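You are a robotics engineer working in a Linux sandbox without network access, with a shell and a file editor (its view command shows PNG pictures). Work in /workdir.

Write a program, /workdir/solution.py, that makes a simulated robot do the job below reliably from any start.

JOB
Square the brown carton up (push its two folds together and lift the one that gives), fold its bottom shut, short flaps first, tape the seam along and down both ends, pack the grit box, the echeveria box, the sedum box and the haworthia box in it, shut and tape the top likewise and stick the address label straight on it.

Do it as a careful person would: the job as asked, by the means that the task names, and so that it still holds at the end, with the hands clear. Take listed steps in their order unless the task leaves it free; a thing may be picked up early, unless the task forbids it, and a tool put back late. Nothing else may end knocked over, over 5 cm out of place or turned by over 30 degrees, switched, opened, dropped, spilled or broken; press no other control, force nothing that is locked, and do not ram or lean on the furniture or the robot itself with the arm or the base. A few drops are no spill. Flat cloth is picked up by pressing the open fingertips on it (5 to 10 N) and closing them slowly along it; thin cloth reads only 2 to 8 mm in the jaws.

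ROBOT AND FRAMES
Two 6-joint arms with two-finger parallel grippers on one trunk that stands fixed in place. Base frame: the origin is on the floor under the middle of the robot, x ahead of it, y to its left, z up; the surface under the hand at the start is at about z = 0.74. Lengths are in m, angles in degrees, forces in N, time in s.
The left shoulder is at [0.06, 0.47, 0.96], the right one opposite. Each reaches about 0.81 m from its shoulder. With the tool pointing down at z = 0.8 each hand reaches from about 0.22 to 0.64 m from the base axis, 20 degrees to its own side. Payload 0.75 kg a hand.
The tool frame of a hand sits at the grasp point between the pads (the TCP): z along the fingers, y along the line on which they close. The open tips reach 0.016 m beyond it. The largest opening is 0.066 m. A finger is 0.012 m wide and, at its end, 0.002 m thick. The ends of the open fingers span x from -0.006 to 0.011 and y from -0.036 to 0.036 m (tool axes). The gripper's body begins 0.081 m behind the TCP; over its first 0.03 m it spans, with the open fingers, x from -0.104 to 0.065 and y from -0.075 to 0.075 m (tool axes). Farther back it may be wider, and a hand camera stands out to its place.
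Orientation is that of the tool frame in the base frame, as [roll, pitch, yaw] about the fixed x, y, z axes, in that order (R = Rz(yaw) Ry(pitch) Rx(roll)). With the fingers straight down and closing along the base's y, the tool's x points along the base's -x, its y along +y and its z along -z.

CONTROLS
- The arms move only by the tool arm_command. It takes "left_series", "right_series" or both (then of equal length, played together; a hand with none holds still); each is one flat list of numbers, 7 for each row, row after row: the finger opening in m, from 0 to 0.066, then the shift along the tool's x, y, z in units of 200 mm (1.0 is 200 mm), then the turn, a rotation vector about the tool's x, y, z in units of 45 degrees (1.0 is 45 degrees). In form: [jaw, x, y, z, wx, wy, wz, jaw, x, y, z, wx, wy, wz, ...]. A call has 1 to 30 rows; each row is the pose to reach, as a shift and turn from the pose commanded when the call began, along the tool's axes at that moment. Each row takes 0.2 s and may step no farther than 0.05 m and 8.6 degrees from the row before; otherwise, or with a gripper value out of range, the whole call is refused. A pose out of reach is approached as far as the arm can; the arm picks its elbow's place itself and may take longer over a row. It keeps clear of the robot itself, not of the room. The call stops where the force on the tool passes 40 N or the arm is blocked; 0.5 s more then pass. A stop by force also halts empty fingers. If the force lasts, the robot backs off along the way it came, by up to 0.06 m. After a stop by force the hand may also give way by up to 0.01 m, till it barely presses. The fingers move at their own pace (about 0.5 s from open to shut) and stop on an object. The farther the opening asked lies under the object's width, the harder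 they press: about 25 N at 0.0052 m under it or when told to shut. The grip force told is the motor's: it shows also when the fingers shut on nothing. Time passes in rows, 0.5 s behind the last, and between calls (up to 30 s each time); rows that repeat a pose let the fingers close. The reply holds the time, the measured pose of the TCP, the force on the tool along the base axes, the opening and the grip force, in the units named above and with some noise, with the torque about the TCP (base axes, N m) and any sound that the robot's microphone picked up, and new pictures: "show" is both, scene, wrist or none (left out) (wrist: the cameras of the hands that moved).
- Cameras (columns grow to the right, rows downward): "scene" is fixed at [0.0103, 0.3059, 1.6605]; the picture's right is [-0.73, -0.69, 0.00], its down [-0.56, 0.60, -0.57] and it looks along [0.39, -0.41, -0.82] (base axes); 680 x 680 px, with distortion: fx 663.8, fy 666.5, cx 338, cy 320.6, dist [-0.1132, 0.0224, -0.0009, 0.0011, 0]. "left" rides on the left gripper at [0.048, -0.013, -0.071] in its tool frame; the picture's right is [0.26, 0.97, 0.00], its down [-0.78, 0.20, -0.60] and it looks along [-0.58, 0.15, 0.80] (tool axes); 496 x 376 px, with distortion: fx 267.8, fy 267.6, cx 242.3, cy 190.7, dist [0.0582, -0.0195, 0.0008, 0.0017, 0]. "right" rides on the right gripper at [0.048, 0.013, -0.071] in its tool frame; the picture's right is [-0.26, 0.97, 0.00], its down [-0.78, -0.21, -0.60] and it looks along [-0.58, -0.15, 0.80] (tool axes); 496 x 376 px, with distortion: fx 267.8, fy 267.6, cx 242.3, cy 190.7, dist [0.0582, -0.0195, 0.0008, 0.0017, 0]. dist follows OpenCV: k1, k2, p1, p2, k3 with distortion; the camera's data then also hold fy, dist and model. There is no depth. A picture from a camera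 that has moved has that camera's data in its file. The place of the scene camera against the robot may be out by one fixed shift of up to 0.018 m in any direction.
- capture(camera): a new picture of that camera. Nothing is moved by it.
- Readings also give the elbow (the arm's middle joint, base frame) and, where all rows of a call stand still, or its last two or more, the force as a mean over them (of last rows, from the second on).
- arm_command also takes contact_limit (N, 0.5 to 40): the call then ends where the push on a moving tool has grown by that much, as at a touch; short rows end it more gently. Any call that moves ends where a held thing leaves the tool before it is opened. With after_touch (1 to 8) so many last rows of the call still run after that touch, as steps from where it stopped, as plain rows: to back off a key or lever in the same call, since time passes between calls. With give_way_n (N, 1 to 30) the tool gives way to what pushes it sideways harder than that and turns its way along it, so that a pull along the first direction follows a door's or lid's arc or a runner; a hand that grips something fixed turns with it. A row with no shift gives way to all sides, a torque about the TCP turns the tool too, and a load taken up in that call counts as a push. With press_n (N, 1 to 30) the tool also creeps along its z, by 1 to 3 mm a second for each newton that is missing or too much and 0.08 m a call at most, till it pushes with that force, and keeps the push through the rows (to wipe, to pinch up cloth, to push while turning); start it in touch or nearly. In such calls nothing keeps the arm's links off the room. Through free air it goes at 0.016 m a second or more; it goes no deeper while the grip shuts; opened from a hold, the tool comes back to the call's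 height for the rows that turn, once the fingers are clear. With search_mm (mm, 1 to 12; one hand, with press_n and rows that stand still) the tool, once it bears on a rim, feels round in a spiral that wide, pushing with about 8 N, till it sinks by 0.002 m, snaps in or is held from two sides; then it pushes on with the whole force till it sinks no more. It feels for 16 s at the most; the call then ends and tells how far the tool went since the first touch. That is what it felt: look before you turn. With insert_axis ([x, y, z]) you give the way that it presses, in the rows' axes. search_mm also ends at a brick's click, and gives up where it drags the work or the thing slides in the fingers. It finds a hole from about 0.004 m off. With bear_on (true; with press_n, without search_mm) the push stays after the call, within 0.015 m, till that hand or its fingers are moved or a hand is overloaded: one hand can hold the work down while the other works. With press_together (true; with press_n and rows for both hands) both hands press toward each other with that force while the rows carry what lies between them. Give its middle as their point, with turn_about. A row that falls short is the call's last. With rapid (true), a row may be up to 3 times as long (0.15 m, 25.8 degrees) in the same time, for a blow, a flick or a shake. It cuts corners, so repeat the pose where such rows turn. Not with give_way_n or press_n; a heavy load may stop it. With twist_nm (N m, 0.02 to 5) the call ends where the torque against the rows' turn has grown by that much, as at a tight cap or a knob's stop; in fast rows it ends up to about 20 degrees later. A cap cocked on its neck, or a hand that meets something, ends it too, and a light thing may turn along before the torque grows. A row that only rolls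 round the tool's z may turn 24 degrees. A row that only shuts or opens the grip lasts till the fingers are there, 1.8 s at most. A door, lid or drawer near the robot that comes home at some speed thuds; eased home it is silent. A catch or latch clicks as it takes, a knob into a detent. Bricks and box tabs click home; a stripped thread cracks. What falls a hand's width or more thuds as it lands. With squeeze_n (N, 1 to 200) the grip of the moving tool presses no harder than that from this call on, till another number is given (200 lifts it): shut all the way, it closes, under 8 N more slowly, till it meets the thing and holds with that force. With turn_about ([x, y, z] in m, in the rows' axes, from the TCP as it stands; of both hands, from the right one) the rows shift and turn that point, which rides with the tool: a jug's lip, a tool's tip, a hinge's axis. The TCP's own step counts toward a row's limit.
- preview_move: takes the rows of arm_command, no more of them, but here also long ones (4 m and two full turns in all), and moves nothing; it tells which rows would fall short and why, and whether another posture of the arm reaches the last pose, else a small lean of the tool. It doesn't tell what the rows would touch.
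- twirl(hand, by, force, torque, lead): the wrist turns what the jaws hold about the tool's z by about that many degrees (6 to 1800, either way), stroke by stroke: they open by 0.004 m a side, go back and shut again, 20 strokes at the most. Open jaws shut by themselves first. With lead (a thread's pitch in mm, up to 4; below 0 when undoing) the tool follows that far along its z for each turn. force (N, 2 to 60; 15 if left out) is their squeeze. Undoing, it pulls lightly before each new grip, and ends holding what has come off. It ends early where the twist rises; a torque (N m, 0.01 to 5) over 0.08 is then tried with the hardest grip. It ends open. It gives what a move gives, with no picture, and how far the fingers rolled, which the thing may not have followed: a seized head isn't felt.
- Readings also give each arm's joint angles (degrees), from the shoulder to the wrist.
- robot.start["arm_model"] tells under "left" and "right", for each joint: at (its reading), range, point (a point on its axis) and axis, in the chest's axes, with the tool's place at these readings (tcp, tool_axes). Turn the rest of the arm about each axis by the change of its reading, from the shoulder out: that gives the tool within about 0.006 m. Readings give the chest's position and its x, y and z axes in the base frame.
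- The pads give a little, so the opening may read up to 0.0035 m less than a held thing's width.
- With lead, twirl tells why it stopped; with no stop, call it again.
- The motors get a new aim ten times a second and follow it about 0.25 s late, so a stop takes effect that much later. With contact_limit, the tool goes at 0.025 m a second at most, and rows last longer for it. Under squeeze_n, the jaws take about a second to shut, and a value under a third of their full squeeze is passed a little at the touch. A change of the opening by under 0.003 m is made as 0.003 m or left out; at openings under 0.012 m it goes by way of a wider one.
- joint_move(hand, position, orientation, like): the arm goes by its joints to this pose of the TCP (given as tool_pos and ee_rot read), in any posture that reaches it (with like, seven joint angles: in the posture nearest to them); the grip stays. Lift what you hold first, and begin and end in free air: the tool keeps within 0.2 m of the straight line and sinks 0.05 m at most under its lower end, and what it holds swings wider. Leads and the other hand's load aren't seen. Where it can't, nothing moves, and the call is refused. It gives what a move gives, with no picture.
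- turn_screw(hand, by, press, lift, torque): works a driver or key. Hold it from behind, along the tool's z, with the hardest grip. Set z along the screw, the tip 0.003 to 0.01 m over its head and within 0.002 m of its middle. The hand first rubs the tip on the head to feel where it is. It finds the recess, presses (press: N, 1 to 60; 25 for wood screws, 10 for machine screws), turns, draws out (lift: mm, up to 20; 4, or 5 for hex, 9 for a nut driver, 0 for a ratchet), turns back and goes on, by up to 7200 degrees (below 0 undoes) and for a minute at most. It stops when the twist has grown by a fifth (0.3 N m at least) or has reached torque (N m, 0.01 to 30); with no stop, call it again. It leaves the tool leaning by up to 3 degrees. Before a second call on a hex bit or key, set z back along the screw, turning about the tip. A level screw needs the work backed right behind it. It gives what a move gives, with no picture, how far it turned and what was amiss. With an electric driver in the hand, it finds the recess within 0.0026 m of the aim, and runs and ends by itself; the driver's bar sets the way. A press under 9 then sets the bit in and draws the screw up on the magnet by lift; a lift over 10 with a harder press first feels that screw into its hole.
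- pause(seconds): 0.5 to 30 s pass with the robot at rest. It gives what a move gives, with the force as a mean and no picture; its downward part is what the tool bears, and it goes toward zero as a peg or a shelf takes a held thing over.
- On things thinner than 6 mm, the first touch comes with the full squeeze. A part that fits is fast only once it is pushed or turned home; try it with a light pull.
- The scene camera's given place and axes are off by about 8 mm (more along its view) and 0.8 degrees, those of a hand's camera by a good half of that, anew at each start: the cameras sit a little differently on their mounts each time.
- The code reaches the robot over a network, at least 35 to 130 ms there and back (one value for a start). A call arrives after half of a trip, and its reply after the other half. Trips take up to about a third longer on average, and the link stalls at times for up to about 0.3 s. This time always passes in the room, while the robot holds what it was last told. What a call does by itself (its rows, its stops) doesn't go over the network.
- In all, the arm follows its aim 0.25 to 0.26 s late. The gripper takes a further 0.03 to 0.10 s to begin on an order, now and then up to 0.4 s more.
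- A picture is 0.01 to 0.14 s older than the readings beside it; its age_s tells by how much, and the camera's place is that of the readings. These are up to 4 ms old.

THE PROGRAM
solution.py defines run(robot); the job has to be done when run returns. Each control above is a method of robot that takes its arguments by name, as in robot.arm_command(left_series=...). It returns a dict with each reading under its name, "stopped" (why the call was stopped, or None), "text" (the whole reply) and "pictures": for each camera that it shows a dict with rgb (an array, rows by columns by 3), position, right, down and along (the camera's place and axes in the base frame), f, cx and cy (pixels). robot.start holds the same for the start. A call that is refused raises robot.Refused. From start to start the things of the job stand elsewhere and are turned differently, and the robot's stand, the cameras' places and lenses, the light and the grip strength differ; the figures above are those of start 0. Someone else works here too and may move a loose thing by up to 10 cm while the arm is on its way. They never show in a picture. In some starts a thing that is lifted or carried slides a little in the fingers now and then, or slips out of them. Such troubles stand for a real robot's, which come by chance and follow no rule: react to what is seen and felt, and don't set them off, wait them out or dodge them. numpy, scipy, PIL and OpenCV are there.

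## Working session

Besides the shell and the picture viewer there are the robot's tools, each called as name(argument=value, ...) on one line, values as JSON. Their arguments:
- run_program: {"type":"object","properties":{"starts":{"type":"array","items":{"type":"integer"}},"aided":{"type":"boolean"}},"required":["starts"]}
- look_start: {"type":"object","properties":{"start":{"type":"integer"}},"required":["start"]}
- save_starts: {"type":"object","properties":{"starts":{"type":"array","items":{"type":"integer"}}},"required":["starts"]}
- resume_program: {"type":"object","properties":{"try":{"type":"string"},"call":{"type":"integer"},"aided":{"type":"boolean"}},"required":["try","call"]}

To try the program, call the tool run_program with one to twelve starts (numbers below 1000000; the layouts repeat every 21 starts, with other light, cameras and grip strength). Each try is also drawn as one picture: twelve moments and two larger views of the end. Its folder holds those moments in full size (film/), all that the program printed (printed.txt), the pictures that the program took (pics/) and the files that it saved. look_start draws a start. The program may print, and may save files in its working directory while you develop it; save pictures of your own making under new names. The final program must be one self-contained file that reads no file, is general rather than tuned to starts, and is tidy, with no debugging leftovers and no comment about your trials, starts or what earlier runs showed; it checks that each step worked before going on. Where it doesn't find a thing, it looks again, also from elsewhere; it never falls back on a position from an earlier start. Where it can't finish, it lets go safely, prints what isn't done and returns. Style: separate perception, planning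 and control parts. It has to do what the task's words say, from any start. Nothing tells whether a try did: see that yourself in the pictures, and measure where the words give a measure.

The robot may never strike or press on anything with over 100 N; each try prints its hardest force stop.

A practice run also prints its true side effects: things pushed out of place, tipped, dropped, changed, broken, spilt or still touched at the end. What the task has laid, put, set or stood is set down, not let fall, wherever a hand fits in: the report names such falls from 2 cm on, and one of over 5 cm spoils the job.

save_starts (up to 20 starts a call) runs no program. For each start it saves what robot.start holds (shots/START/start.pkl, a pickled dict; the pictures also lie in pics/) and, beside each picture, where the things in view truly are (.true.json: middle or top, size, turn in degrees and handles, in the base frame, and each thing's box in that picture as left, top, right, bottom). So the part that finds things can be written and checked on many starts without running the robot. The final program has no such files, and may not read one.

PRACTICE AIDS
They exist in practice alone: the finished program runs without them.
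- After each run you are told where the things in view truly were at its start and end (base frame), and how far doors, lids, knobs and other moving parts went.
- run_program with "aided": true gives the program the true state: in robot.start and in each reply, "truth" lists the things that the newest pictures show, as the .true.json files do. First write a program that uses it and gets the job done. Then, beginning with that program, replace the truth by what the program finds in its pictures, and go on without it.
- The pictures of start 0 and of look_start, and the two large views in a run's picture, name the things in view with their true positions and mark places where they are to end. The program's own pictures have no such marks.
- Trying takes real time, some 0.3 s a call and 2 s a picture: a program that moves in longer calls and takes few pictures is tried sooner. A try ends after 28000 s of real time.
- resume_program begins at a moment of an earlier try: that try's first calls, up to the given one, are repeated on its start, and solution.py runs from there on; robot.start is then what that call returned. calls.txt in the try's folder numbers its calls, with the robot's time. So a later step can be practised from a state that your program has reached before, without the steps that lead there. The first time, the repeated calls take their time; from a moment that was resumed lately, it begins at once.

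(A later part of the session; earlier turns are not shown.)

run_program(starts=[68,73,74,76,77,88,96,107], aided=false)

```text
start 68: the program ran to its end; ended at 1327 s after 864 calls; force stops 0; side effects: none; picture: runs/085_start68/film.png
truly, at the start (base frame, m): brown carton middle [0.48, -0.105, 0.742], turned -90.0 degrees; grit box middle [0.529, 0.253, 0.756], turned 47.0 degrees; brown carton inside top [0.438, -0.105, 0.818], turned -90.0 degrees; echeveria box middle [0.355, 0.061, 0.76], turned -24.0 degrees; sedum box middle [0.396, 0.205, 0.76], turned 85.0 degrees; haworthia box middle [0.532, 0.089, 0.76], turned 101.0 degrees; address label middle [0.628, 0.12, 0.815], turned -90.0 degrees; brown carton left bottom flap middle [0.398, -0.07, 0.748], turned to 0.0 degrees (shut 90.0, open 0.0); brown carton front bottom flap middle [0.394, -0.105, 0.742], turned to 0.0 degrees (shut 90.0, open 0.0); brown carton back bottom flap middle [0.394, -0.255, 0.751], turned to 0.0 degrees (shut 90.0, open 0.0); brown carton left wall middle [0.48, -0.07, 0.748], turned to 2.0 degrees (shut 90.0, open 0.0); brown carton back wall middle [0.48, -0.255, 0.751], turned to 178.0 degrees (shut 90.0, open 0.0); brown carton left top flap middle [0.562, -0.07, 0.748], turned to 0.0 degrees (shut 90.0, open 0.0); brown carton front top flap middle [0.566, -0.105, 0.742], turned to 0.0 degrees (shut 90.0, open 0.0); brown carton back top flap middle [0.566, -0.255, 0.751], turned to 0.0 degrees (shut 90.0, open 0.0)
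truly, at the end (base frame, m): brown carton middle [0.481, -0.101, 0.79], turned -45.0 degrees; address label middle [0.448, -0.128, 0.84], turned -135.0 degrees; red tape gun middle [0.532, -0.506, 0.769], turned 12.0 degrees; brown carton back top flap middle [0.397, -0.179, 0.838], turned to 90.3 degrees (shut 90.0, open 0.0); brown carton right top flap middle [0.479, -0.205, 0.834], turned to 90.0 degrees (shut 90.0, open 0.0); brown carton back wall middle [0.37, -0.207, 0.79], turned to 88.0 degrees (shut 90.0, open 0.0); brown carton right wall middle [0.505, -0.232, 0.79], turned to 92.0 degrees (shut 90.0, open 0.0)
truly, parts that move: brown carton left bottom flap turns from 90 (shut) to 0 (open) degrees: 0 at the start, 0 to 135.6 on the way, 89.7 at the end; brown carton front bottom flap turns from 90 (shut) to 0 (open) degrees: 0 at the start, -0.3 to 90.3 on the way, 90 at the end; brown carton back bottom flap turns from 90 (shut) to 0 (open) degrees: 0 at the start, -0.9 to 90.3 on the way, 90 at the end; brown carton left wall turns from 90 (shut) to 0 (open) degrees: 2 at the start, 2 to 135 on the way, 92 at the end; brown carton back wall turns from 90 (shut) to 0 (open) degrees: 178 at the start, 45 to 178 on the way, 88 at the end; brown carton left top flap turns from 90 (shut) to 0 (open) degrees: 0 at the start, 0 to 126.9 on the way, 90 at the end; brown carton front top flap turns from 90 (shut) to 0 (open) degrees: 0 at the start, -44.3 to 90.3 on the way, 90.3 at the end; brown carton back top flap turns from 90 (shut) to 0 (open) degrees: 0 at the start, -73.4 to 90.3 on the way, 90.3 at the end
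The job is done.

start 73: the program ran to its end; ended at 1239 s after 801 calls; force stops 0; side effects: none; picture: runs/085_start73/film.png
truly, at the start (base frame, m): brown carton middle [0.44, -0.105, 0.742], turned -76.0 degrees; grit box middle [0.581, 0.244, 0.756], turned -111.0 degrees; brown carton inside top [0.399, -0.115, 0.818], turned -76.0 degrees; echeveria box middle [0.383, 0.095, 0.76], turned -169.0 degrees; sedum box middle [0.444, 0.252, 0.76], turned 82.0 degrees; haworthia box middle [0.525, 0.133, 0.76], turned 48.0 degrees; address label middle [0.667, 0.105, 0.815], turned -87.0 degrees; brown carton left bottom flap middle [0.352, -0.09, 0.748], turned to 0.0 degrees (shut 90.0, open 0.0); brown carton front bottom flap middle [0.356, -0.125, 0.742], turned to 0.0 degrees (shut 90.0, open 0.0); brown carton left wall middle [0.432, -0.071, 0.748], turned to 2.0 degrees (shut 90.0, open 0.0); brown carton back bottom flap middle [0.393, -0.271, 0.751], turned to 0.0 degrees (shut 90.0, open 0.0); brown carton left top flap middle [0.512, -0.051, 0.748], turned to 0.0 degrees (shut 90.0, open 0.0); brown carton front top flap middle [0.524, -0.084, 0.742], turned to 0.0 degrees (shut 90.0, open 0.0); brown carton back wall middle [0.476, -0.25, 0.751], turned to 178.0 degrees (shut 90.0, open 0.0); brown carton right bottom flap middle [0.405, -0.304, 0.744], turned to -0.0 degrees (shut 90.0, open 0.0); brown carton right wall middle [0.485, -0.284, 0.744], turned to 2.0 degrees (shut 90.0, open 0.0)
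truly, at the end (base frame, m): brown carton middle [0.46, -0.104, 0.79], turned -46.0 degrees; address label middle [0.427, -0.13, 0.841], turned -139.0 degrees; brown carton right top flap middle [0.454, -0.207, 0.834], turned to 90.0 degrees (shut 90.0, open 0.0); brown carton back top flap middle [0.372, -0.179, 0.838], turned to 90.2 degrees (shut 90.0, open 0.0); brown carton back wall middle [0.345, -0.206, 0.79], turned to 87.9 degrees (shut 90.0, open 0.0); brown carton right wall middle [0.479, -0.236, 0.79], turned to 92.1 degrees (shut 90.0, open 0.0); red tape gun middle [0.602, -0.532, 0.769], turned -1.0 degrees; brown carton front top flap middle [0.432, -0.13, 0.838], turned to 90.3 degrees (shut 90.0, open 0.0)
truly, parts that move: brown carton left bottom flap turns from 90 (shut) to 0 (open) degrees: 0 at the start, 0 to 133.1 on the way, 89.7 at the end; brown carton front bottom flap turns from 90 (shut) to 0 (open) degrees: 0 at the start, -2.3 to 90.3 on the way, 90 at the end; brown carton left wall turns from 90 (shut) to 0 (open) degrees: 2 at the start, 2 to 135 on the way, 92.1 at the end; brown carton back bottom flap turns from 90 (shut) to 0 (open) degrees: 0 at the start, -3.7 to 90.3 on the way, 90 at the end; brown carton left top flap turns from 90 (shut) to 0 (open) degrees: 0 at the start, 0 to 126.9 on the way, 90 at the end; brown carton front top flap turns from 90 (shut) to 0 (open) degrees: 0 at the start, -46.9 to 90.3 on the way, 90.3 at the end; brown carton back wall turns from 90 (shut) to 0 (open) degrees: 178 at the start, 45 to 178 on the way, 87.9 at the end; brown carton right bottom flap turns from 90 (shut) to 0 (open) degrees: -0 at the start, -0 to 132.3 on the way, 89.7 at the end
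The job is done.

start 74: the program ran to its end; ended at 1335 s after 876 calls; force stops 0; side effects: none; picture: runs/085_start74/film.png
truly, at the start (base frame, m): brown carton middle [0.413, -0.126, 0.742], turned -96.0 degrees; grit box middle [0.463, 0.155, 0.756], turned 92.0 degrees; brown carton inside top [0.371, -0.122, 0.818], turned -96.0 degrees; echeveria box middle [0.351, 0.087, 0.76], turned -63.0 degrees; sedum box middle [0.385, 0.266, 0.76], turned -77.0 degrees; haworthia box middle [0.485, 0.033, 0.76], turned 178.0 degrees; address label middle [0.562, 0.193, 0.815], turned -103.0 degrees; label feeder middle [0.594, 0.185, 0.777], turned -103.0 degrees; brown carton left bottom flap middle [0.335, -0.083, 0.748], turned to 0.0 degrees (shut 90.0, open 0.0); brown carton front bottom flap middle [0.327, -0.118, 0.742], turned to 0.0 degrees (shut 90.0, open 0.0); brown carton left wall middle [0.417, -0.091, 0.748], turned to 2.0 degrees (shut 90.0, open 0.0); brown carton back bottom flap middle [0.313, -0.267, 0.751], turned to 0.0 degrees (shut 90.0, open 0.0); brown carton left top flap middle [0.499, -0.099, 0.748], turned to 0.0 degrees (shut 90.0, open 0.0); brown carton right bottom flap middle [0.313, -0.302, 0.744], turned to -0.0 degrees (shut 90.0, open 0.0); brown carton back wall middle [0.399, -0.276, 0.751], turned to 178.0 degrees (shut 90.0, open 0.0); brown carton front top flap middle [0.499, -0.135, 0.742], turned to 0.0 degrees (shut 90.0, open 0.0)
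truly, at the end (base frame, m): brown carton middle [0.45, -0.119, 0.79], turned -44.0 degrees; address label middle [0.417, -0.147, 0.84], turned -134.0 degrees; brown carton right top flap middle [0.449, -0.222, 0.834], turned to 90.0 degrees (shut 90.0, open 0.0); brown carton back top flap middle [0.366, -0.197, 0.838], turned to 90.2 degrees (shut 90.0, open 0.0); brown carton back wall middle [0.339, -0.225, 0.79], turned to 87.9 degrees (shut 90.0, open 0.0); brown carton right wall middle [0.475, -0.25, 0.79], turned to 92.1 degrees (shut 90.0, open 0.0); red tape gun middle [0.626, -0.53, 0.769], turned 86.0 degrees; brown carton front top flap middle [0.424, -0.146, 0.838], turned to 90.3 degrees (shut 90.0, open 0.0)
truly, parts that move: brown carton left bottom flap turns from 90 (shut) to 0 (open) degrees: 0 at the start, 0 to 133.7 on the way, 89.7 at the end; brown carton front bottom flap turns from 90 (shut) to 0 (open) degrees: 0 at the start, -1.4 to 90.3 on the way, 90 at the end; brown carton left wall turns from 90 (shut) to 0 (open) degrees: 2 at the start, 2 to 135 on the way, 92.1 at the end; brown carton back bottom flap turns from 90 (shut) to 0 (open) degrees: 0 at the start, -3.7 to 90.3 on the way, 90 at the end; brown carton left top flap turns from 90 (shut) to 0 (open) degrees: 0 at the start, 0 to 127 on the way, 90 at the end; brown carton right bottom flap turns from 90 (shut) to 0 (open) degrees: -0 at the start, -0 to 132.2 on the way, 89.7 at the end; brown carton back wall turns from 90 (shut) to 0 (open) degrees: 178 at the start, 45 to 178 on the way, 87.9 at the end; brown carton front top flap turns from 90 (shut) to 0 (open) degrees: 0 at the start, -32.3 to 90.3 on the way, 90.3 at the end
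Could not square the carton up: a move was stopped: stopped in row 7 (left hand): the held thing left the tool; the commanded pose is now the measured one.
Could not shut and tape the top: a move was stopped: stopped in row 11 (right hand): the held thing left the tool; the commanded pose is now the measured one.
While backing out, the tape gun has left the hand.
The job is done.

start 76: the program ran to its end; ended at 2667 s after 2320 calls; force stops 0; side effects: none; picture: runs/085_start76/film.png
truly, at the start (base frame, m): brown carton middle [0.43, -0.155, 0.742], turned -90.0 degrees; grit box middle [0.615, -0.047, 0.756], turned 151.0 degrees; brown carton inside top [0.388, -0.155, 0.818], turned -90.0 degrees; echeveria box middle [0.28, 0.183, 0.76], turned 100.0 degrees; sedum box middle [0.469, 0.041, 0.76], turned 115.0 degrees; haworthia box middle [0.427, 0.211, 0.76], turned -160.0 degrees; address label middle [0.578, 0.07, 0.815], turned -90.0 degrees; brown carton left bottom flap middle [0.348, -0.12, 0.748], turned to 0.0 degrees (shut 90.0, open 0.0); brown carton front bottom flap middle [0.344, -0.155, 0.742], turned to 0.0 degrees (shut 90.0, open 0.0); brown carton left wall middle [0.43, -0.12, 0.748], turned to 2.0 degrees (shut 90.0, open 0.0); brown carton back bottom flap middle [0.344, -0.305, 0.751], turned to 0.0 degrees (shut 90.0, open 0.0); brown carton left top flap middle [0.512, -0.12, 0.748], turned to 0.0 degrees (shut 90.0, open 0.0); brown carton back wall middle [0.43, -0.305, 0.751], turned to 178.0 degrees (shut 90.0, open 0.0); brown carton front top flap middle [0.516, -0.155, 0.742], turned to 0.0 degrees (shut 90.0, open 0.0); brown carton right bottom flap middle [0.347, -0.34, 0.744], turned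 to -0.0 degrees (shut 90.0, open 0.0); label feeder middle [0.611, 0.07, 0.777], turned -90.0 degrees
truly, at the end (base frame, m): brown carton middle [0.466, -0.095, 0.79], turned -45.0 degrees; grit box middle [0.648, -0.031, 0.756], turned 160.0 degrees; brown carton inside top [0.412, -0.15, 0.748], turned -45.0 degrees; echeveria box middle [0.28, 0.183, 0.76], turned 100.0 degrees; sedum box middle [0.347, 0.294, 0.76], turned 105.0 degrees; haworthia box middle [0.438, 0.2, 0.76], turned 120.0 degrees; address label middle [0.578, 0.07, 0.815], turned -90.0 degrees; brown carton back top flap middle [0.335, -0.219, 0.866], turned to -42.6 degrees (shut 90.0, open 0.0); red tape gun middle [0.481, -0.557, 0.769], turned 9.0 degrees; brown carton right top flap middle [0.489, -0.227, 0.872], turned to -0.0 degrees (shut 90.0, open 0.0); brown carton back wall middle [0.354, -0.2, 0.79], turned to 88.1 degrees (shut 90.0, open 0.0); brown carton right wall middle [0.489, -0.227, 0.79], turned to 91.9 degrees (shut 90.0, open 0.0)
truly, parts that move: brown carton left bottom flap turns from 90 (shut) to 0 (open) degrees: 0 at the start, 0 to 134.6 on the way, 89.9 at the end; brown carton front bottom flap turns from 90 (shut) to 0 (open) degrees: 0 at the start, -0.4 to 90.3 on the way, 90.2 at the end; brown carton left wall turns from 90 (shut) to 0 (open) degrees: 2 at the start, 2 to 135 on the way, 91.9 at the end; brown carton back bottom flap turns from 90 (shut) to 0 (open) degrees: 0 at the start, -4 to 90.3 on the way, 90.2 at the end; brown carton left top flap turns from 90 (shut) to 0 (open) degrees: 0 at the start, 0 to 14.7 on the way, 1.2 at the end; brown carton back wall turns from 90 (shut) to 0 (open) degrees: 178 at the start, 45 to 178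 on the way, 88.1 at the end; brown carton front top flap turns from 90 (shut) to 0 (open) degrees: 0 at the start, -46.3 to 2.6 on the way, -24.1 at the end; brown carton right bottom flap turns from 90 (shut) to 0 (open) degrees: -0 at the start, -0 to 130.5 on the way, 89.9 at the end
Could not shut and tape the bottom: a move was stopped: stopped in row 9 (right hand): the held thing left the tool; the commanded pose is now the measured one.
While backing out, the tape gun has left the hand.
Could not pack the grit box: the grit box could not be packed.
Could not pack the grit box: the grit box could not be packed.
Could not pack the grit box: a move was stopped: stopped in row 6 (left hand): the held thing left the tool; the commanded pose is now the measured one.
Could not pack the grit box: the grit box could not be packed.
Could not pack the grit box: the grit box could not be packed.
Could not pack the grit box: the grit box could not be packed.
Not done: pack the grit box; pack the echeveria box; pack the sedum box; pack the haworthia box; see where the carton stands; fold the short top flaps; shut and tape the top; stick the label on; take the hands away.

start 77: the program ran to its end; ended at 1860 s after 1471 calls; force stops 0; side effects: none; picture: runs/085_start77/film.png
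truly, at the start (base frame, m): brown carton middle [0.49, -0.086, 0.742], turned -94.0 degrees; grit box middle [0.445, 0.189, 0.756], turned 165.0 degrees; brown carton inside top [0.448, -0.083, 0.818], turned -94.0 degrees; echeveria box middle [0.421, 0.079, 0.76], turned 0.0 degrees; sedum box middle [0.336, 0.214, 0.76], turned 69.0 degrees; haworthia box middle [0.547, 0.096, 0.76], turned -31.0 degrees; address label middle [0.669, 0.128, 0.815], turned -74.0 degrees; brown carton left bottom flap middle [0.41, -0.045, 0.748], turned to 0.0 degrees (shut 90.0, open 0.0); brown carton front bottom flap middle [0.404, -0.079, 0.742], turned to 0.0 degrees (shut 90.0, open 0.0); brown carton back bottom flap middle [0.393, -0.229, 0.751], turned to 0.0 degrees (shut 90.0, open 0.0); brown carton left wall middle [0.492, -0.051, 0.748], turned to 2.0 degrees (shut 90.0, open 0.0); brown carton right bottom flap middle [0.394, -0.264, 0.744], turned to -0.0 degrees (shut 90.0, open 0.0); brown carton back wall middle [0.479, -0.235, 0.751], turned to 178.0 degrees (shut 90.0, open 0.0); brown carton right wall middle [0.477, -0.27, 0.744], turned to 2.0 degrees (shut 90.0, open 0.0); brown carton left top flap middle [0.575, -0.056, 0.748], turned to 0.0 degrees (shut 90.0, open 0.0); brown carton front top flap middle [0.576, -0.092, 0.742], turned to 0.0 degrees (shut 90.0, open 0.0)
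truly, at the end (base frame, m): brown carton middle [0.466, -0.1, 0.79], turned -44.0 degrees; address label middle [0.626, 0.133, 0.786], turned -73.0 degrees; brown carton right top flap middle [0.465, -0.203, 0.834], turned to 90.0 degrees (shut 90.0, open 0.0); brown carton back top flap middle [0.382, -0.179, 0.838], turned to 90.2 degrees (shut 90.0, open 0.0); red tape gun middle [0.578, -0.53, 0.769], turned 21.0 degrees; brown carton back wall middle [0.355, -0.206, 0.79], turned to 87.7 degrees (shut 90.0, open 0.0); brown carton right wall middle [0.491, -0.231, 0.79], turned to 92.3 degrees (shut 90.0, open 0.0)
truly, parts that move: brown carton left bottom flap turns from 90 (shut) to 0 (open) degrees: 0 at the start, 0 to 134.4 on the way, 89.7 at the end; brown carton front bottom flap turns from 90 (shut) to 0 (open) degrees: 0 at the start, -0.8 to 90.3 on the way, 90 at the end; brown carton back bottom flap turns from 90 (shut) to 0 (open) degrees: 0 at the start, -4.5 to 90.3 on the way, 90 at the end; brown carton left wall turns from 90 (shut) to 0 (open) degrees: 2 at the start, 2 to 135 on the way, 92.3 at the end; brown carton right bottom flap turns from 90 (shut) to 0 (open) degrees: -0 at the start, -0 to 130.6 on the way, 89.7 at the end; brown carton back wall turns from 90 (shut) to 0 (open) degrees: 178 at the start, 45 to 178 on the way, 87.7 at the end; brown carton right wall turns from 90 (shut) to 0 (open) degrees: 2 at the start, 2 to 135 on the way, 92.3 at the end; brown carton left top flap turns from 90 (shut) to 0 (open) degrees: 0 at the start, 0 to 126.9 on the way, 90 at the end
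Could not stick the label on: the label is not on the carton.
Could not stick the label on: the label cannot be found.
Could not stick the label on: the label cannot be found.
Could not stick the label on: the label cannot be found.
Could not stick the label on: the label cannot be found.
Could not stick the label on: the label is not on the carton.
Not done: stick the label on; take the hands away.

start 88: the program ran to its end; ended at 1297 s after 872 calls; force stops 0; side effects: none; picture: runs/085_start88/film.png
truly, at the start (base frame, m): grit box middle [0.435, 0.209, 0.756], turned -75.0 degrees; brown carton inside top [0.468, -0.146, 0.818], turned -107.0 degrees; echeveria box middle [0.396, 0.076, 0.76], turned -23.0 degrees; sedum box middle [0.498, 0.057, 0.76], turned 88.0 degrees; haworthia box middle [0.548, 0.278, 0.76], turned 41.0 degrees; address label middle [0.611, 0.143, 0.815], turned -92.0 degrees; brown carton left bottom flap middle [0.439, -0.101, 0.748], turned to 0.0 degrees (shut 90.0, open 0.0); brown carton front bottom flap middle [0.425, -0.133, 0.742], turned to 0.0 degrees (shut 90.0, open 0.0); label feeder middle [0.643, 0.142, 0.777], turned -92.0 degrees; brown carton back bottom flap middle [0.382, -0.277, 0.751], turned to 0.0 degrees (shut 90.0, open 0.0); brown carton left wall middle [0.518, -0.124, 0.748], turned to 2.0 degrees (shut 90.0, open 0.0); brown carton right bottom flap middle [0.376, -0.311, 0.744], turned to -0.0 degrees (shut 90.0, open 0.0); brown carton back wall middle [0.465, -0.301, 0.751], turned to 178.0 degrees (shut 90.0, open 0.0); brown carton right wall middle [0.455, -0.335, 0.744], turned to 2.0 degrees (shut 90.0, open 0.0); brown carton left top flap middle [0.597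, -0.148, 0.748], turned to 0.0 degrees (shut 90.0, open 0.0); brown carton front top flap middle [0.591, -0.183, 0.742], turned to 0.0 degrees (shut 90.0, open 0.0)
truly, at the end (base frame, m): brown carton middle [0.475, -0.104, 0.79], turned -43.0 degrees; address label middle [0.445, -0.136, 0.843], turned -135.0 degrees; brown carton back top flap middle [0.392, -0.185, 0.838], turned to 90.2 degrees (shut 90.0, open 0.0); red tape gun middle [0.558, -0.532, 0.769], turned -2.0 degrees; brown carton right top flap middle [0.475, -0.208, 0.834], turned to 90.0 degrees (shut 90.0, open 0.0); brown carton back wall middle [0.366, -0.213, 0.79], turned to 87.9 degrees (shut 90.0, open 0.0); brown carton right wall middle [0.502, -0.235, 0.79], turned to 92.1 degrees (shut 90.0, open 0.0)
truly, parts that move: brown carton left bottom flap turns from 90 (shut) to 0 (open) degrees: 0 at the start, 0 to 133.2 on the way, 89.7 at the end; brown carton front bottom flap turns from 90 (shut) to 0 (open) degrees: 0 at the start, -3.5 to 90.3 on the way, 90 at the end; brown carton back bottom flap turns from 90 (shut) to 0 (open) degrees: 0 at the start, -1.9 to 90.3 on the way, 90 at the end; brown carton left wall turns from 90 (shut) to 0 (open) degrees: 2 at the start, 2 to 135 on the way, 92.1 at the end; brown carton right bottom flap turns from 90 (shut) to 0 (open) degrees: -0 at the start, -0 to 125.9 on the way, 89.7 at the end; brown carton back wall turns from 90 (shut) to 0 (open) degrees: 178 at the start, 45 to 178 on the way, 87.9 at the end; brown carton right wall turns from 90 (shut) to 0 (open) degrees: 2 at the start, 2 to 135 on the way, 92.1 at the end; brown carton left top flap turns from 90 (shut) to 0 (open) degrees: 0 at the start, 0 to 126.9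 on the way, 90 at the end
The job is done.

start 96: the program ran to its end; ended at 1149 s after 974 calls; force stops 0; side effects: none; picture: runs/085_start96/film.png
truly, at the start (base frame, m): grit box middle [0.367, 0.151, 0.756], turned -27.0 degrees; brown carton inside top [0.449, -0.165, 0.818], turned -99.0 degrees; echeveria box middle [0.391, 0.046, 0.76], turned 121.0 degrees; sedum box middle [0.481, 0.239, 0.76], turned -19.0 degrees; haworthia box middle [0.533, 0.013, 0.76], turned 23.0 degrees; address label middle [0.629, 0.142, 0.815], turned -68.0 degrees; brown carton left bottom flap middle [0.415, -0.123, 0.748], turned to 0.0 degrees (shut 90.0, open 0.0); brown carton front bottom flap middle [0.405, -0.157, 0.742], turned to 0.0 degrees (shut 90.0, open 0.0); brown carton back bottom flap middle [0.381, -0.305, 0.751], turned to 0.0 degrees (shut 90.0, open 0.0); brown carton left wall middle [0.496, -0.137, 0.748], turned to 2.0 degrees (shut 90.0, open 0.0); brown carton right bottom flap middle [0.379, -0.341, 0.744], turned to -0.0 degrees (shut 90.0, open 0.0); brown carton back wall middle [0.466, -0.319, 0.751], turned to 178.0 degrees (shut 90.0, open 0.0); brown carton left top flap middle [0.578, -0.15, 0.748], turned to 0.0 degrees (shut 90.0, open 0.0); brown carton right wall middle [0.46, -0.354, 0.744], turned to 2.0 degrees (shut 90.0, open 0.0); brown carton front top flap middle [0.576, -0.186, 0.742], turned to 0.0 degrees (shut 90.0, open 0.0); label feeder middle [0.66, 0.155, 0.777], turned -68.0 degrees
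truly, at the end (base frame, m): brown carton middle [0.356, -0.222, 0.864], turned -47.0 degrees; grit box middle [0.367, 0.151, 0.756], turned -27.0 degrees; brown carton inside top [0.411, -0.17, 0.906], turned -47.0 degrees; echeveria box middle [0.377, 0.261, 0.76], turned 90.0 degrees; sedum box middle [0.481, 0.239, 0.76], turned -19.0 degrees; haworthia box middle [0.529, 0.108, 0.76], turned 14.0 degrees; brown carton right bottom flap middle [0.459, -0.222, 0.908], turned to 90.0 degrees (shut 90.0, open 0.0); brown carton front bottom flap middle [0.383, -0.196, 0.912], turned to 90.3 degrees (shut 90.0, open 0.0); brown carton right wall middle [0.486, -0.248, 0.864], turned to 92.3 degrees (shut 90.0, open 0.0); brown carton back bottom flap middle [0.435, -0.138, 0.912], turned to 90.3 degrees (shut 90.0, open 0.0); brown carton front top flap middle [0.356, -0.222, 0.778], turned to 0.3 degrees (shut 90.0, open 0.0); brown carton right top flap middle [0.486, -0.248, 0.782], turned to -0.0 degrees (shut 90.0, open 0.0); brown carton left bottom flap middle [0.36, -0.113, 0.908], turned to 90.0 degrees (shut 90.0, open 0.0)
truly, parts that move: brown carton left bottom flap turns from 90 (shut) to 0 (open) degrees: 0 at the start, 0 to 135.1 on the way, 90 at the end; brown carton front bottom flap turns from 90 (shut) to 0 (open) degrees: 0 at the start, -1.4 to 90.3 on the way, 90.3 at the end; brown carton back bottom flap turns from 90 (shut) to 0 (open) degrees: 0 at the start, -2.2 to 90.3 on the way, 90.3 at the end; brown carton left wall turns from 90 (shut) to 0 (open) degrees: 2 at the start, 2 to 135 on the way, 92.3 at the end; brown carton right bottom flap turns from 90 (shut) to 0 (open) degrees: -0 at the start, -0 to 134.2 on the way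, 90 at the end; brown carton back wall turns from 90 (shut) to 0 (open) degrees: 178 at the start, 45 to 178 on the way, 87.7 at the end; brown carton left top flap turns from 90 (shut) to 0 (open) degrees: 0 at the start, 0 to 0 on the way, 0 at the end; brown carton right wall turns from 90 (shut) to 0 (open) degrees: 2 at the start, 2 to 135 on the way, 92.3 at the end
Could not shut and tape the bottom: a move was stopped: stopped in row 8 (right hand): the held thing left the tool; the commanded pose is now the measured one.
While backing out, the tape gun has left the hand.
Could not shut and tape the bottom: the gun cannot be found.
Could not shut and tape the bottom: the gun cannot be found.
Could not shut and tape the bottom: the gun cannot be found.
Could not shut and tape the bottom: the gun cannot be found.
Could not shut and tape the bottom: the gun cannot be found.
Not done: shut and tape the bottom; turn the carton over; spread the top flaps; pack the grit box; pack the echeveria box; pack the sedum box; pack the haworthia box; see where the carton stands; fold the short top flaps; shut and tape the top; stick the label on; take the hands away.

start 107: the program ran to its end; ended at 1355 s after 870 calls; force stops 0; side effects: none; picture: runs/085_start107/film.png
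truly, at the start (base frame, m): brown carton middle [0.451, -0.049, 0.742], turned -82.0 degrees; grit box middle [0.572, 0.273, 0.756], turned -1.0 degrees; brown carton inside top [0.409, -0.055, 0.818], turned -82.0 degrees; echeveria box middle [0.447, 0.158, 0.76], turned 149.0 degrees; sedum box middle [0.429, 0.274, 0.76], turned 9.0 degrees; haworthia box middle [0.57, 0.145, 0.76], turned -144.0 degrees; address label middle [0.673, 0.179, 0.815], turned -77.0 degrees; brown carton left bottom flap middle [0.364, -0.026, 0.748], turned to 0.0 degrees (shut 90.0, open 0.0); brown carton front bottom flap middle [0.366, -0.061, 0.742], turned to 0.0 degrees (shut 90.0, open 0.0); brown carton left wall middle [0.446, -0.014, 0.748], turned to 2.0 degrees (shut 90.0, open 0.0); brown carton back bottom flap middle [0.387, -0.21, 0.751], turned to 0.0 degrees (shut 90.0, open 0.0); brown carton back wall middle [0.473, -0.197, 0.751], turned to 178.0 degrees (shut 90.0, open 0.0); brown carton left top flap middle [0.527, -0.002, 0.748], turned to 0.0 degrees (shut 90.0, open 0.0); brown carton front top flap middle [0.536, -0.036, 0.742], turned to 0.0 degrees (shut 90.0, open 0.0); brown carton back top flap middle [0.558, -0.184, 0.751], turned to 0.0 degrees (shut 90.0, open 0.0); label feeder middle [0.706, 0.187, 0.777], turned -77.0 degrees
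truly, at the end (base frame, m): brown carton middle [0.464, -0.111, 0.79], turned -45.0 degrees; address label middle [0.435, -0.14, 0.84], turned -136.0 degrees; brown carton right top flap middle [0.461, -0.214, 0.834], turned to 90.0 degrees (shut 90.0, open 0.0); brown carton back top flap middle [0.378, -0.188, 0.838], turned to 90.2 degrees (shut 90.0, open 0.0); red tape gun middle [0.558, -0.446, 0.769], turned 9.0 degrees; brown carton back wall middle [0.351, -0.215, 0.79], turned to 87.9 degrees (shut 90.0, open 0.0); brown carton right wall middle [0.486, -0.242, 0.79], turned to 92.1 degrees (shut 90.0, open 0.0)
truly, parts that move: brown carton left bottom flap turns from 90 (shut) to 0 (open) degrees: 0 at the start, 0 to 135.7 on the way, 89.7 at the end; brown carton front bottom flap turns from 90 (shut) to 0 (open) degrees: 0 at the start, 0 to 90.3 on the way, 90 at the end; brown carton left wall turns from 90 (shut) to 0 (open) degrees: 2 at the start, 2 to 135 on the way, 92.1 at the end; brown carton back bottom flap turns from 90 (shut) to 0 (open) degrees: 0 at the start, -0.7 to 90.2 on the way, 90 at the end; brown carton back wall turns from 90 (shut) to 0 (open) degrees: 178 at the start, 45 to 178 on the way, 87.9 at the end; brown carton left top flap turns from 90 (shut) to 0 (open) degrees: 0 at the start, 0 to 127 on the way, 90 at the end; brown carton front top flap turns from 90 (shut) to 0 (open) degrees: 0 at the start, -35.7 to 90.3 on the way, 90.3 at the end; brown carton back top flap turns from 90 (shut) to 0 (open) degrees: 0 at the start, -75.2 to 90.3 on the way, 90.2 at the end
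Could not pack the grit box: the right arm was stopped on its way: stopped (right hand): the held thing left the tool; the commanded pose is now the measured one.
Could not pack the haworthia box: the left arm was stopped on its way: stopped (left hand): the held thing left the tool; the commanded pose is now the measured one.
The job is done.
```

View /workdir/runs/085_start96/film.png

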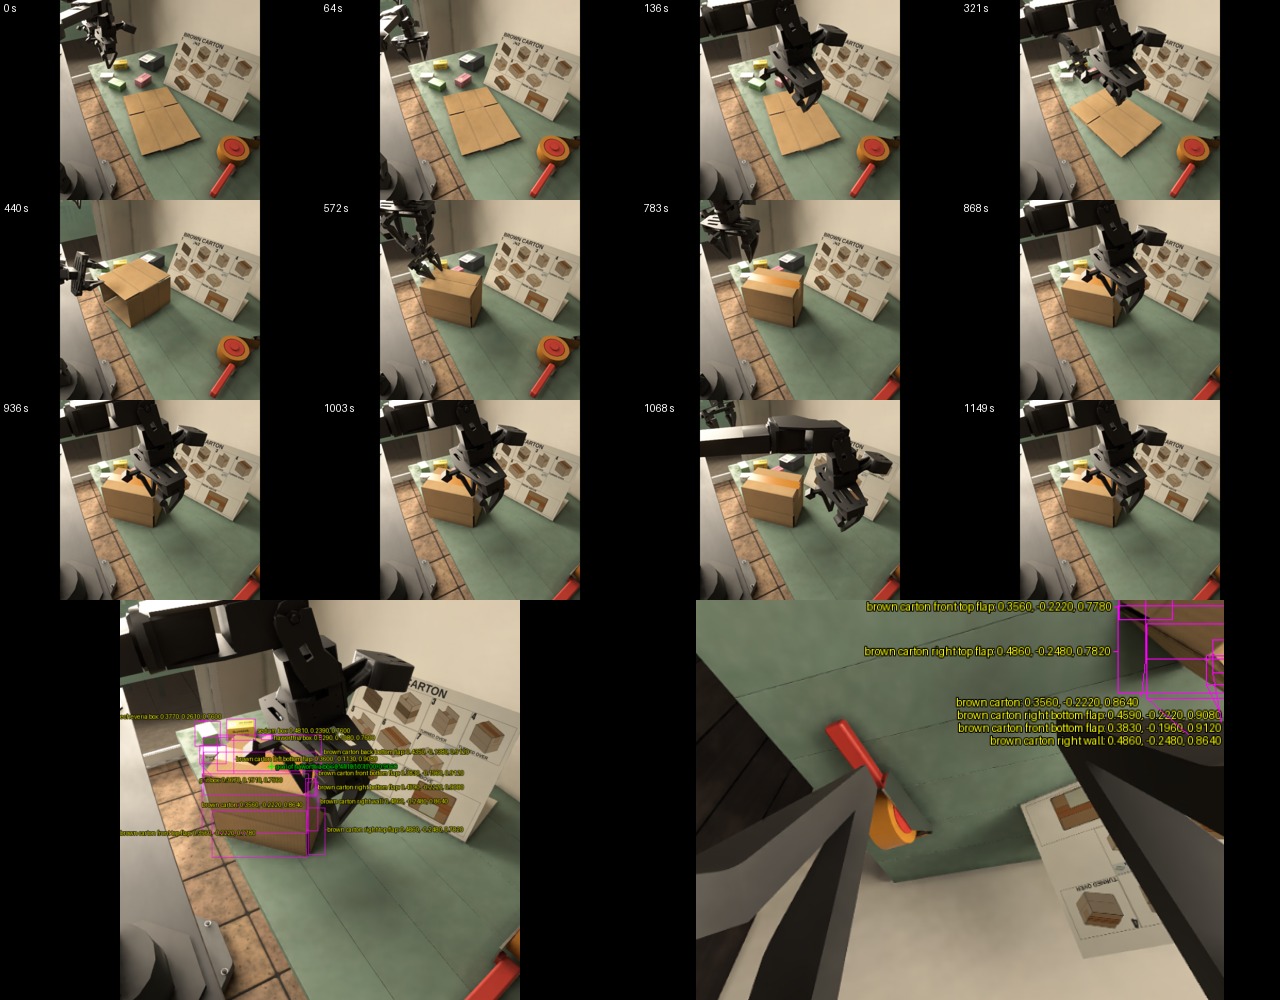

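```bash
cd /workdir && ls runs | tail -12 && for s in 76 77 96; do echo == $s; cat runs/085_start$s/printed.txt; wc -l runs/085_start$s/calls.txt; done; wc -l src/*
```

```text
084_start70
084_start71
084_start72
084_start86
085_start107
085_start68
085_start73
085_start74
085_start76
085_start77
085_start88
085_start96
== 76
Could not shut and tape the bottom: a move was stopped: stopped in row 9 (right hand): the held thing left the tool; the commanded pose is now the measured one.
While backing out, the tape gun has left the hand.
Could not pack the grit box: the grit box could not be packed.
Could not pack the grit box: the grit box could not be packed.
Could not pack the grit box: a move was stopped: stopped in row 6 (left hand): the held thing left the tool; the commanded pose is now the measured one.
Could not pack the grit box: the grit box could not be packed.
Could not pack the grit box: the grit box could not be packed.
Could not pack the grit box: the grit box could not be packed.
Not done: pack the grit box; pack the echeveria box; pack the sedum box; pack the haworthia box; see where the carton stands; fold the short top flaps; shut and tape the top; stick the label on; take the hands away.
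2320 runs/085_start76/calls.txt
== 77
Could not stick the label on: the label is not on the carton.
Could not stick the label on: the label cannot be found.
Could not stick the label on: the label cannot be found.
Could not stick the label on: the label cannot be found.
Could not stick the label on: the label cannot be found.
Could not stick the label on: the label is not on the carton.
Not done: stick the label on; take the hands away.
1471 runs/085_start77/calls.txt
== 96
Could not shut and tape the bottom: a move was stopped: stopped in row 8 (right hand): the held thing left the tool; the commanded pose is now the measured one.
While backing out, the tape gun has left the hand.
Could not shut and tape the bottom: the gun cannot be found.
Could not shut and tape the bottom: the gun cannot be found.
Could not shut and tape the bottom: the gun cannot be found.
Could not shut and tape the bottom: the gun cannot be found.
Could not shut and tape the bottom: the gun cannot be found.
Not done: shut and tape the bottom; turn the carton over; spread the top flaps; pack the grit box; pack the echeveria box; pack the sedum box; pack the haworthia box; see where the carton stands; fold the short top flaps; shut and tape the top; stick the label on; take the hands away.
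974 runs/085_start96/calls.txt
    26 src/0_head.py
   195 src/1_geometry.py
   224 src/2a_camera.py
    95 src/2b_things.py
   165 src/2c_matching.py
   276 src/2d_finding.py
   222 src/3a_body.py
   464 src/3b_plans.py
   111 src/3c_boxes.py
   300 src/4_control.py
   768 src/5_job.py
  2846 total
```

View /workdir/runs/085_start76/film.png

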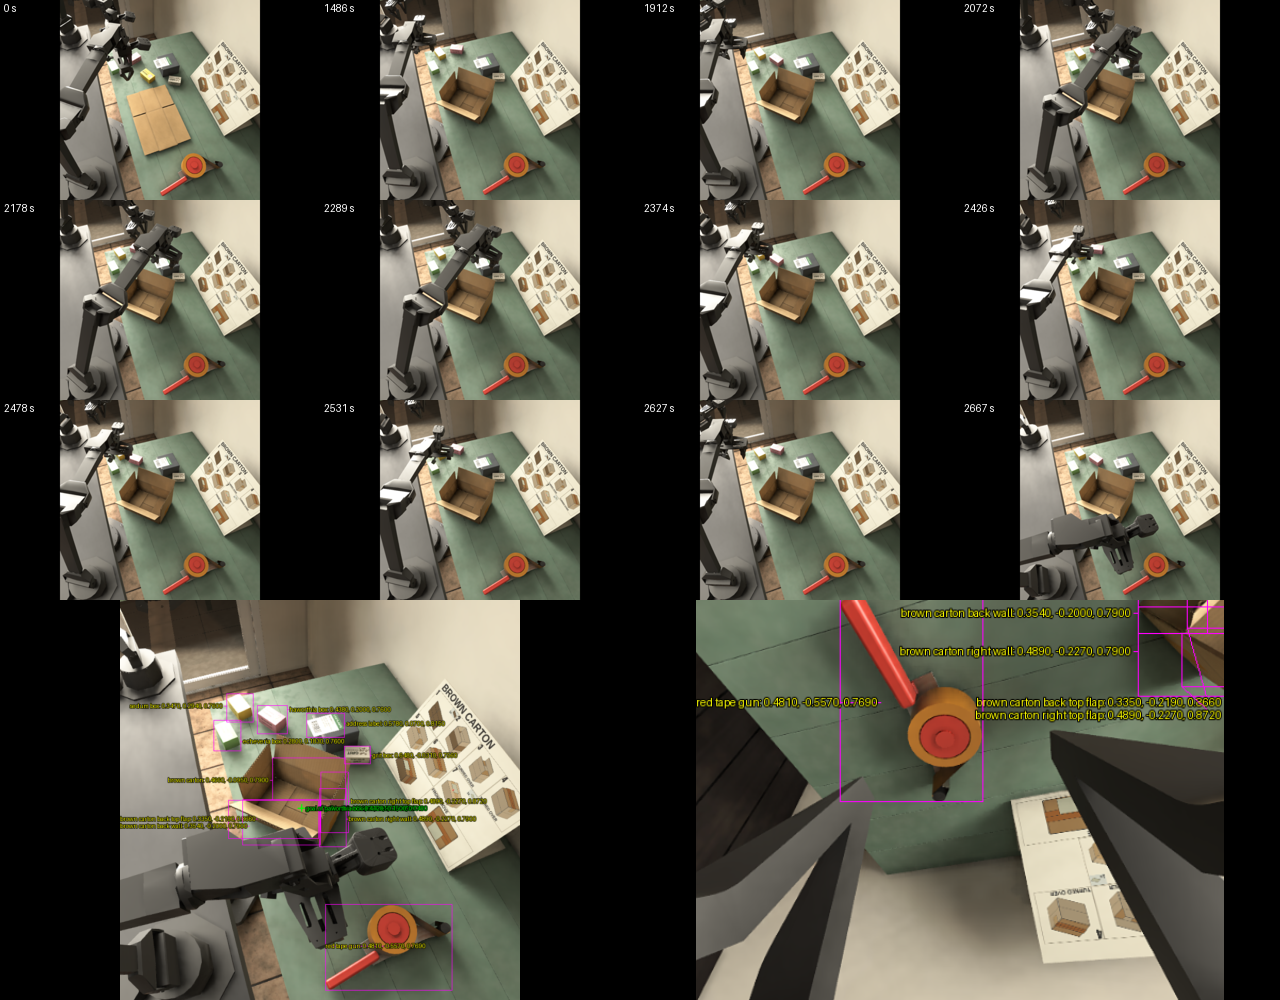

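```bash
cd /workdir && cat src/3c_boxes.py && grep -n "^class\|    def " src/5_job.py
```

```text
# ----------------------------------------------------------------------------
# Planning: where and how the boxes are taken and put
# ----------------------------------------------------------------------------

@dataclass(frozen=True)
class Grasp:
    """The fingers across a box's width: how they are turned against its length, leaned along
    it and tilted across it, and how far they are from its middle."""
    turn: float
    lean: float
    tilt: float = 0.0
    offset: float = 0.0

    def way(self, box):
        axes = box.R @ rz(self.turn)
        R = axes @ rx(self.tilt) @ aim(0, self.lean)
        down = tip_goal(box.centre + axes @ vec(self.offset, 0, 0.015 * sin(abs(self.tilt)) - 0.001),
                        R, OPEN)
        return [down.shifted(0.025 * UP - 0.05 * R[:, 2]), down]

    def lift(self, box):
        """Nearly straight up, so that a box that slips falls back on its place."""
        down = self.way(box)[-1]
        return down.shifted(0.06 * UP - 0.015 * down.R[:, 2], jaw=0.0)

    @property
    def askew(self):
        return abs(wrap(self.turn, 180))

    def span(self, size):
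        """The opening that the box needs."""
        return (size[1] + 0.02 * sin(self.askew)) / cos(self.askew) + size[2] / 2 * sin(abs(self.tilt))

    def settled(self):
        """The grasp once the fingers have drawn the box partly square."""
        return replace(self, tilt=self.tilt / 2, turn=self.turn - wrap(self.turn, 180) / 2)

    def held(self, size):
        """The box in the tool's axes."""
        down = self.settled().way(Block(np.zeros(3), np.eye(3), size))[-1]
        return Block(-down.p @ down.R, down.R.T, size)


BOX_SQUEEZE, PACKING_LEAN, HANDOVER_PLACE = 10, -6, (0.37, 0.08, 0)
MOVING_GRASPS = {Grasp(flip + askew, lean, tilt, -shift * np.sign(lean)):
                 abs(lean) / 150 + abs(tilt) / 30 + abs(askew) / 35 + 12 * shift
                 for flip in (0, 180) for askew in (0, 12, -12, 24, -24) for tilt in (0, 12, -12)
                 for lean in (0, 10, 20, 30, 40, 50, 58, -10, -20, -30) for shift in (0.018, 0)}
PACKING_GRASPS = {Grasp(flip, PACKING_LEAN + more, 0, 0.011): abs(more) / 30
                  for flip in (0, 180) for more in (0, -7, 7, -14, 14)}


def rated_grasps(hand, box, grasps, room):
    """The grasps that the hand can take, each with its merit less its cost, best first."""
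    merits = {grasp: merit(hand, grasp.way(box) + [grasp.lift(box)], room, True) for grasp in grasps
              if grasp.span(box.size) < OPEN - 0.004}
    return sorted(((value - grasps[grasp], grasp) for grasp, value in merits.items() if value > 0),
                  key=lambda pair: -pair[0])


def free_spots(size, table, room, xs, ys, margin):
    """Places where a box stands clear of the room, each with a cost for lying near the table's edge."""
    spots = []
    for x, y, yaw in grid_points(xs, ys, range(0, 180, 15)):
        spot, inland = standing_at((x, y, yaw), size), -table.distance(vec(x, y, table.centre[2]))
        if inland > 0.028 and room.gap(spot.lattice(), 0, table=False) > margin:
            spots.append((20 * max(0, 0.075 - inland), spot))
    return spots


def handover_spots(size, table, room):
    """Places from which the right hand can pack a box, each with its merit."""
    rated = ((rated_grasps("right", spot, PACKING_GRASPS, room), cost, spot) for cost, spot
             in free_spots(size, table, room, np.arange(0.3, 0.42, 0.01), np.arange(0.02, 0.13, 0.02), 0.02))
    return [(grasps[0][0] - cost, spot) for grasps, cost, spot in rated if grasps]


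def spare_spots(box, table, room):
    """Places to keep a box, rated by how near they are to it and to the left hand."""
    spots = free_spots(box.size, table, room, np.arange(0.29, 0.6, 0.03),
                       np.arange(0.02, 0.45, 0.03), 0.03)
    return [(-norm(spot.centre - box.centre) - 2 * max(0.5, norm(spot.centre - SHOULDER["left"])) - cost,
             spot) for cost, spot in spots]


def best_transfer(box, spots, room):
    """The hand, grasp and place that best take a box to one of the rated spots; or None."""
    best, best_value = None, -math.inf
    spots = sorted(spots, key=lambda pair: -pair[0])
    for hand in HANDS:
        for value, grasp in rated_grasps(hand, box, MOVING_GRASPS, room)[:10]:
            for worth, spot in spots:
                if value + worth < best_value + 0.02:
                    break
                for place in (spot, replace(spot, R=spot.R @ rz(180))):
                    landing = merit(hand, grasp.settled().way(place), room, True)
                    total = value + worth + landing - 1 - abs(wrap(place.yaw - box.yaw)) / 900
                    if landing > 0 and total > best_value:
                        best, best_value = (hand, grasp, place), total
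    return best


def packing_way(rim, slot, held):
    """From over the carton down to one of its four places. The fingers widen toward the hand,
    so it tilts to the middle, with its camera's housing that way too."""
    end = (1, -1)[slot % 2]
    tilt, ys = (16, (0.012, 0.026, 0.036, 0.037)) if slot < 2 else (-4, (-0.02, -0.03, -0.03, -0.022))
    R = rim.R @ rx(tilt) @ aim(90 + 90 * end, PACKING_LEAN)
    floor = TABLE + CARD - (held.corners() @ R[2]).min() + R[2, 2] * TIP - rim.centre[2]
    return [tip_goal(rim.at(x * end, y, floor + rise), R, 0.0)
            for x, y, rise in zip((0.024, 0.034, 0.039, 0.039), ys, (0.188, 0.1, 0.03, 0))]
10:class Worker:
13:    def __init__(self, robot):
18:    def things(self):
22:    def carton(self):
26:    def rim(self):
29:    def set_flaps(self, angles):
32:    def blocks(self, *without):
36:    def room(self, hand):
39:    def idle(self, hands=HANDS):
44:    def reach(self, hand, way, *without, shoo=False):
56:    def park(self, *hands):
61:    def view_from(self, hand, goal):
68:    def look_at(self, target, aside=0):
76:    def overview(self, turn=0):
87:    def survey(self):
107:    def search(self, name):
118:    def see_carton(self, *others):
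133:    def arrive(self, ways):
141:    def shows_at(self, name, views):
147:    def approach(self, name, **ways):
161:    def holds(self, hand, width):
164:    def let_go(self, hand, *way, jaw=OPEN):
172:class BoxSteps(Worker):
176:    def boxes(self):
179:    def surround(self, hand, name, grasp):
192:    def take_box(self, hand, name, grasp):
219:    def put_box(self, way, jaw=OPEN, anyhow=False):
238:    def put_box_back(self):
243:    def transfer(self, name, spots, obstacles):
253:    def put_one_aside(self, area):
267:    def make_way(self, box):
276:    def clear(self, area):
283:    def hand_over(self, name):
294:    def pack(self, name):
307:    def is_packed(self, name, set_down):
321:class CartonSteps(BoxSteps):
325:    def begin(self, **ways):
336:    def place_flat(self):
357:    def open_flat(self, jaw, force):
381:    def raise_fold(self, base, start):
395:    def reopen(self):
408:    def square(self):
417:    def stand(self):
433:    def centre_carton(self, plan=None):
448:    def fold_short_flaps(self):
465:    def fold_far_flap(self):
481:    def fold_near_flap(self):
497:    def fold_long_flaps(self):
515:    def turn_over(self):
530:    def spread_flaps(self):
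544:class SealingSteps(CartonSteps):
549:    def take_gun(self):
567:    def hold_gun(self, held):
572:    def check_gun(self):
577:    def see_held_gun(self):
587:    def roll(self, lane, stretch, speed=0.04):
591:    def roll_and_feel(self, lane, stretch):
605:    def put_gun_back(self):
618:    def check_roller(self):
621:    def roll_tape(self):
648:    def bare_stretch(self):
658:    def seal(self):
675:    def take_label(self):
690:    def stick_label(self):
711:class Job(SealingSteps):
714:    def steps(self):
729:    def withdraw(self):
737:    def review(self):
749:    def attempt(self, what, step, tries=6):
```

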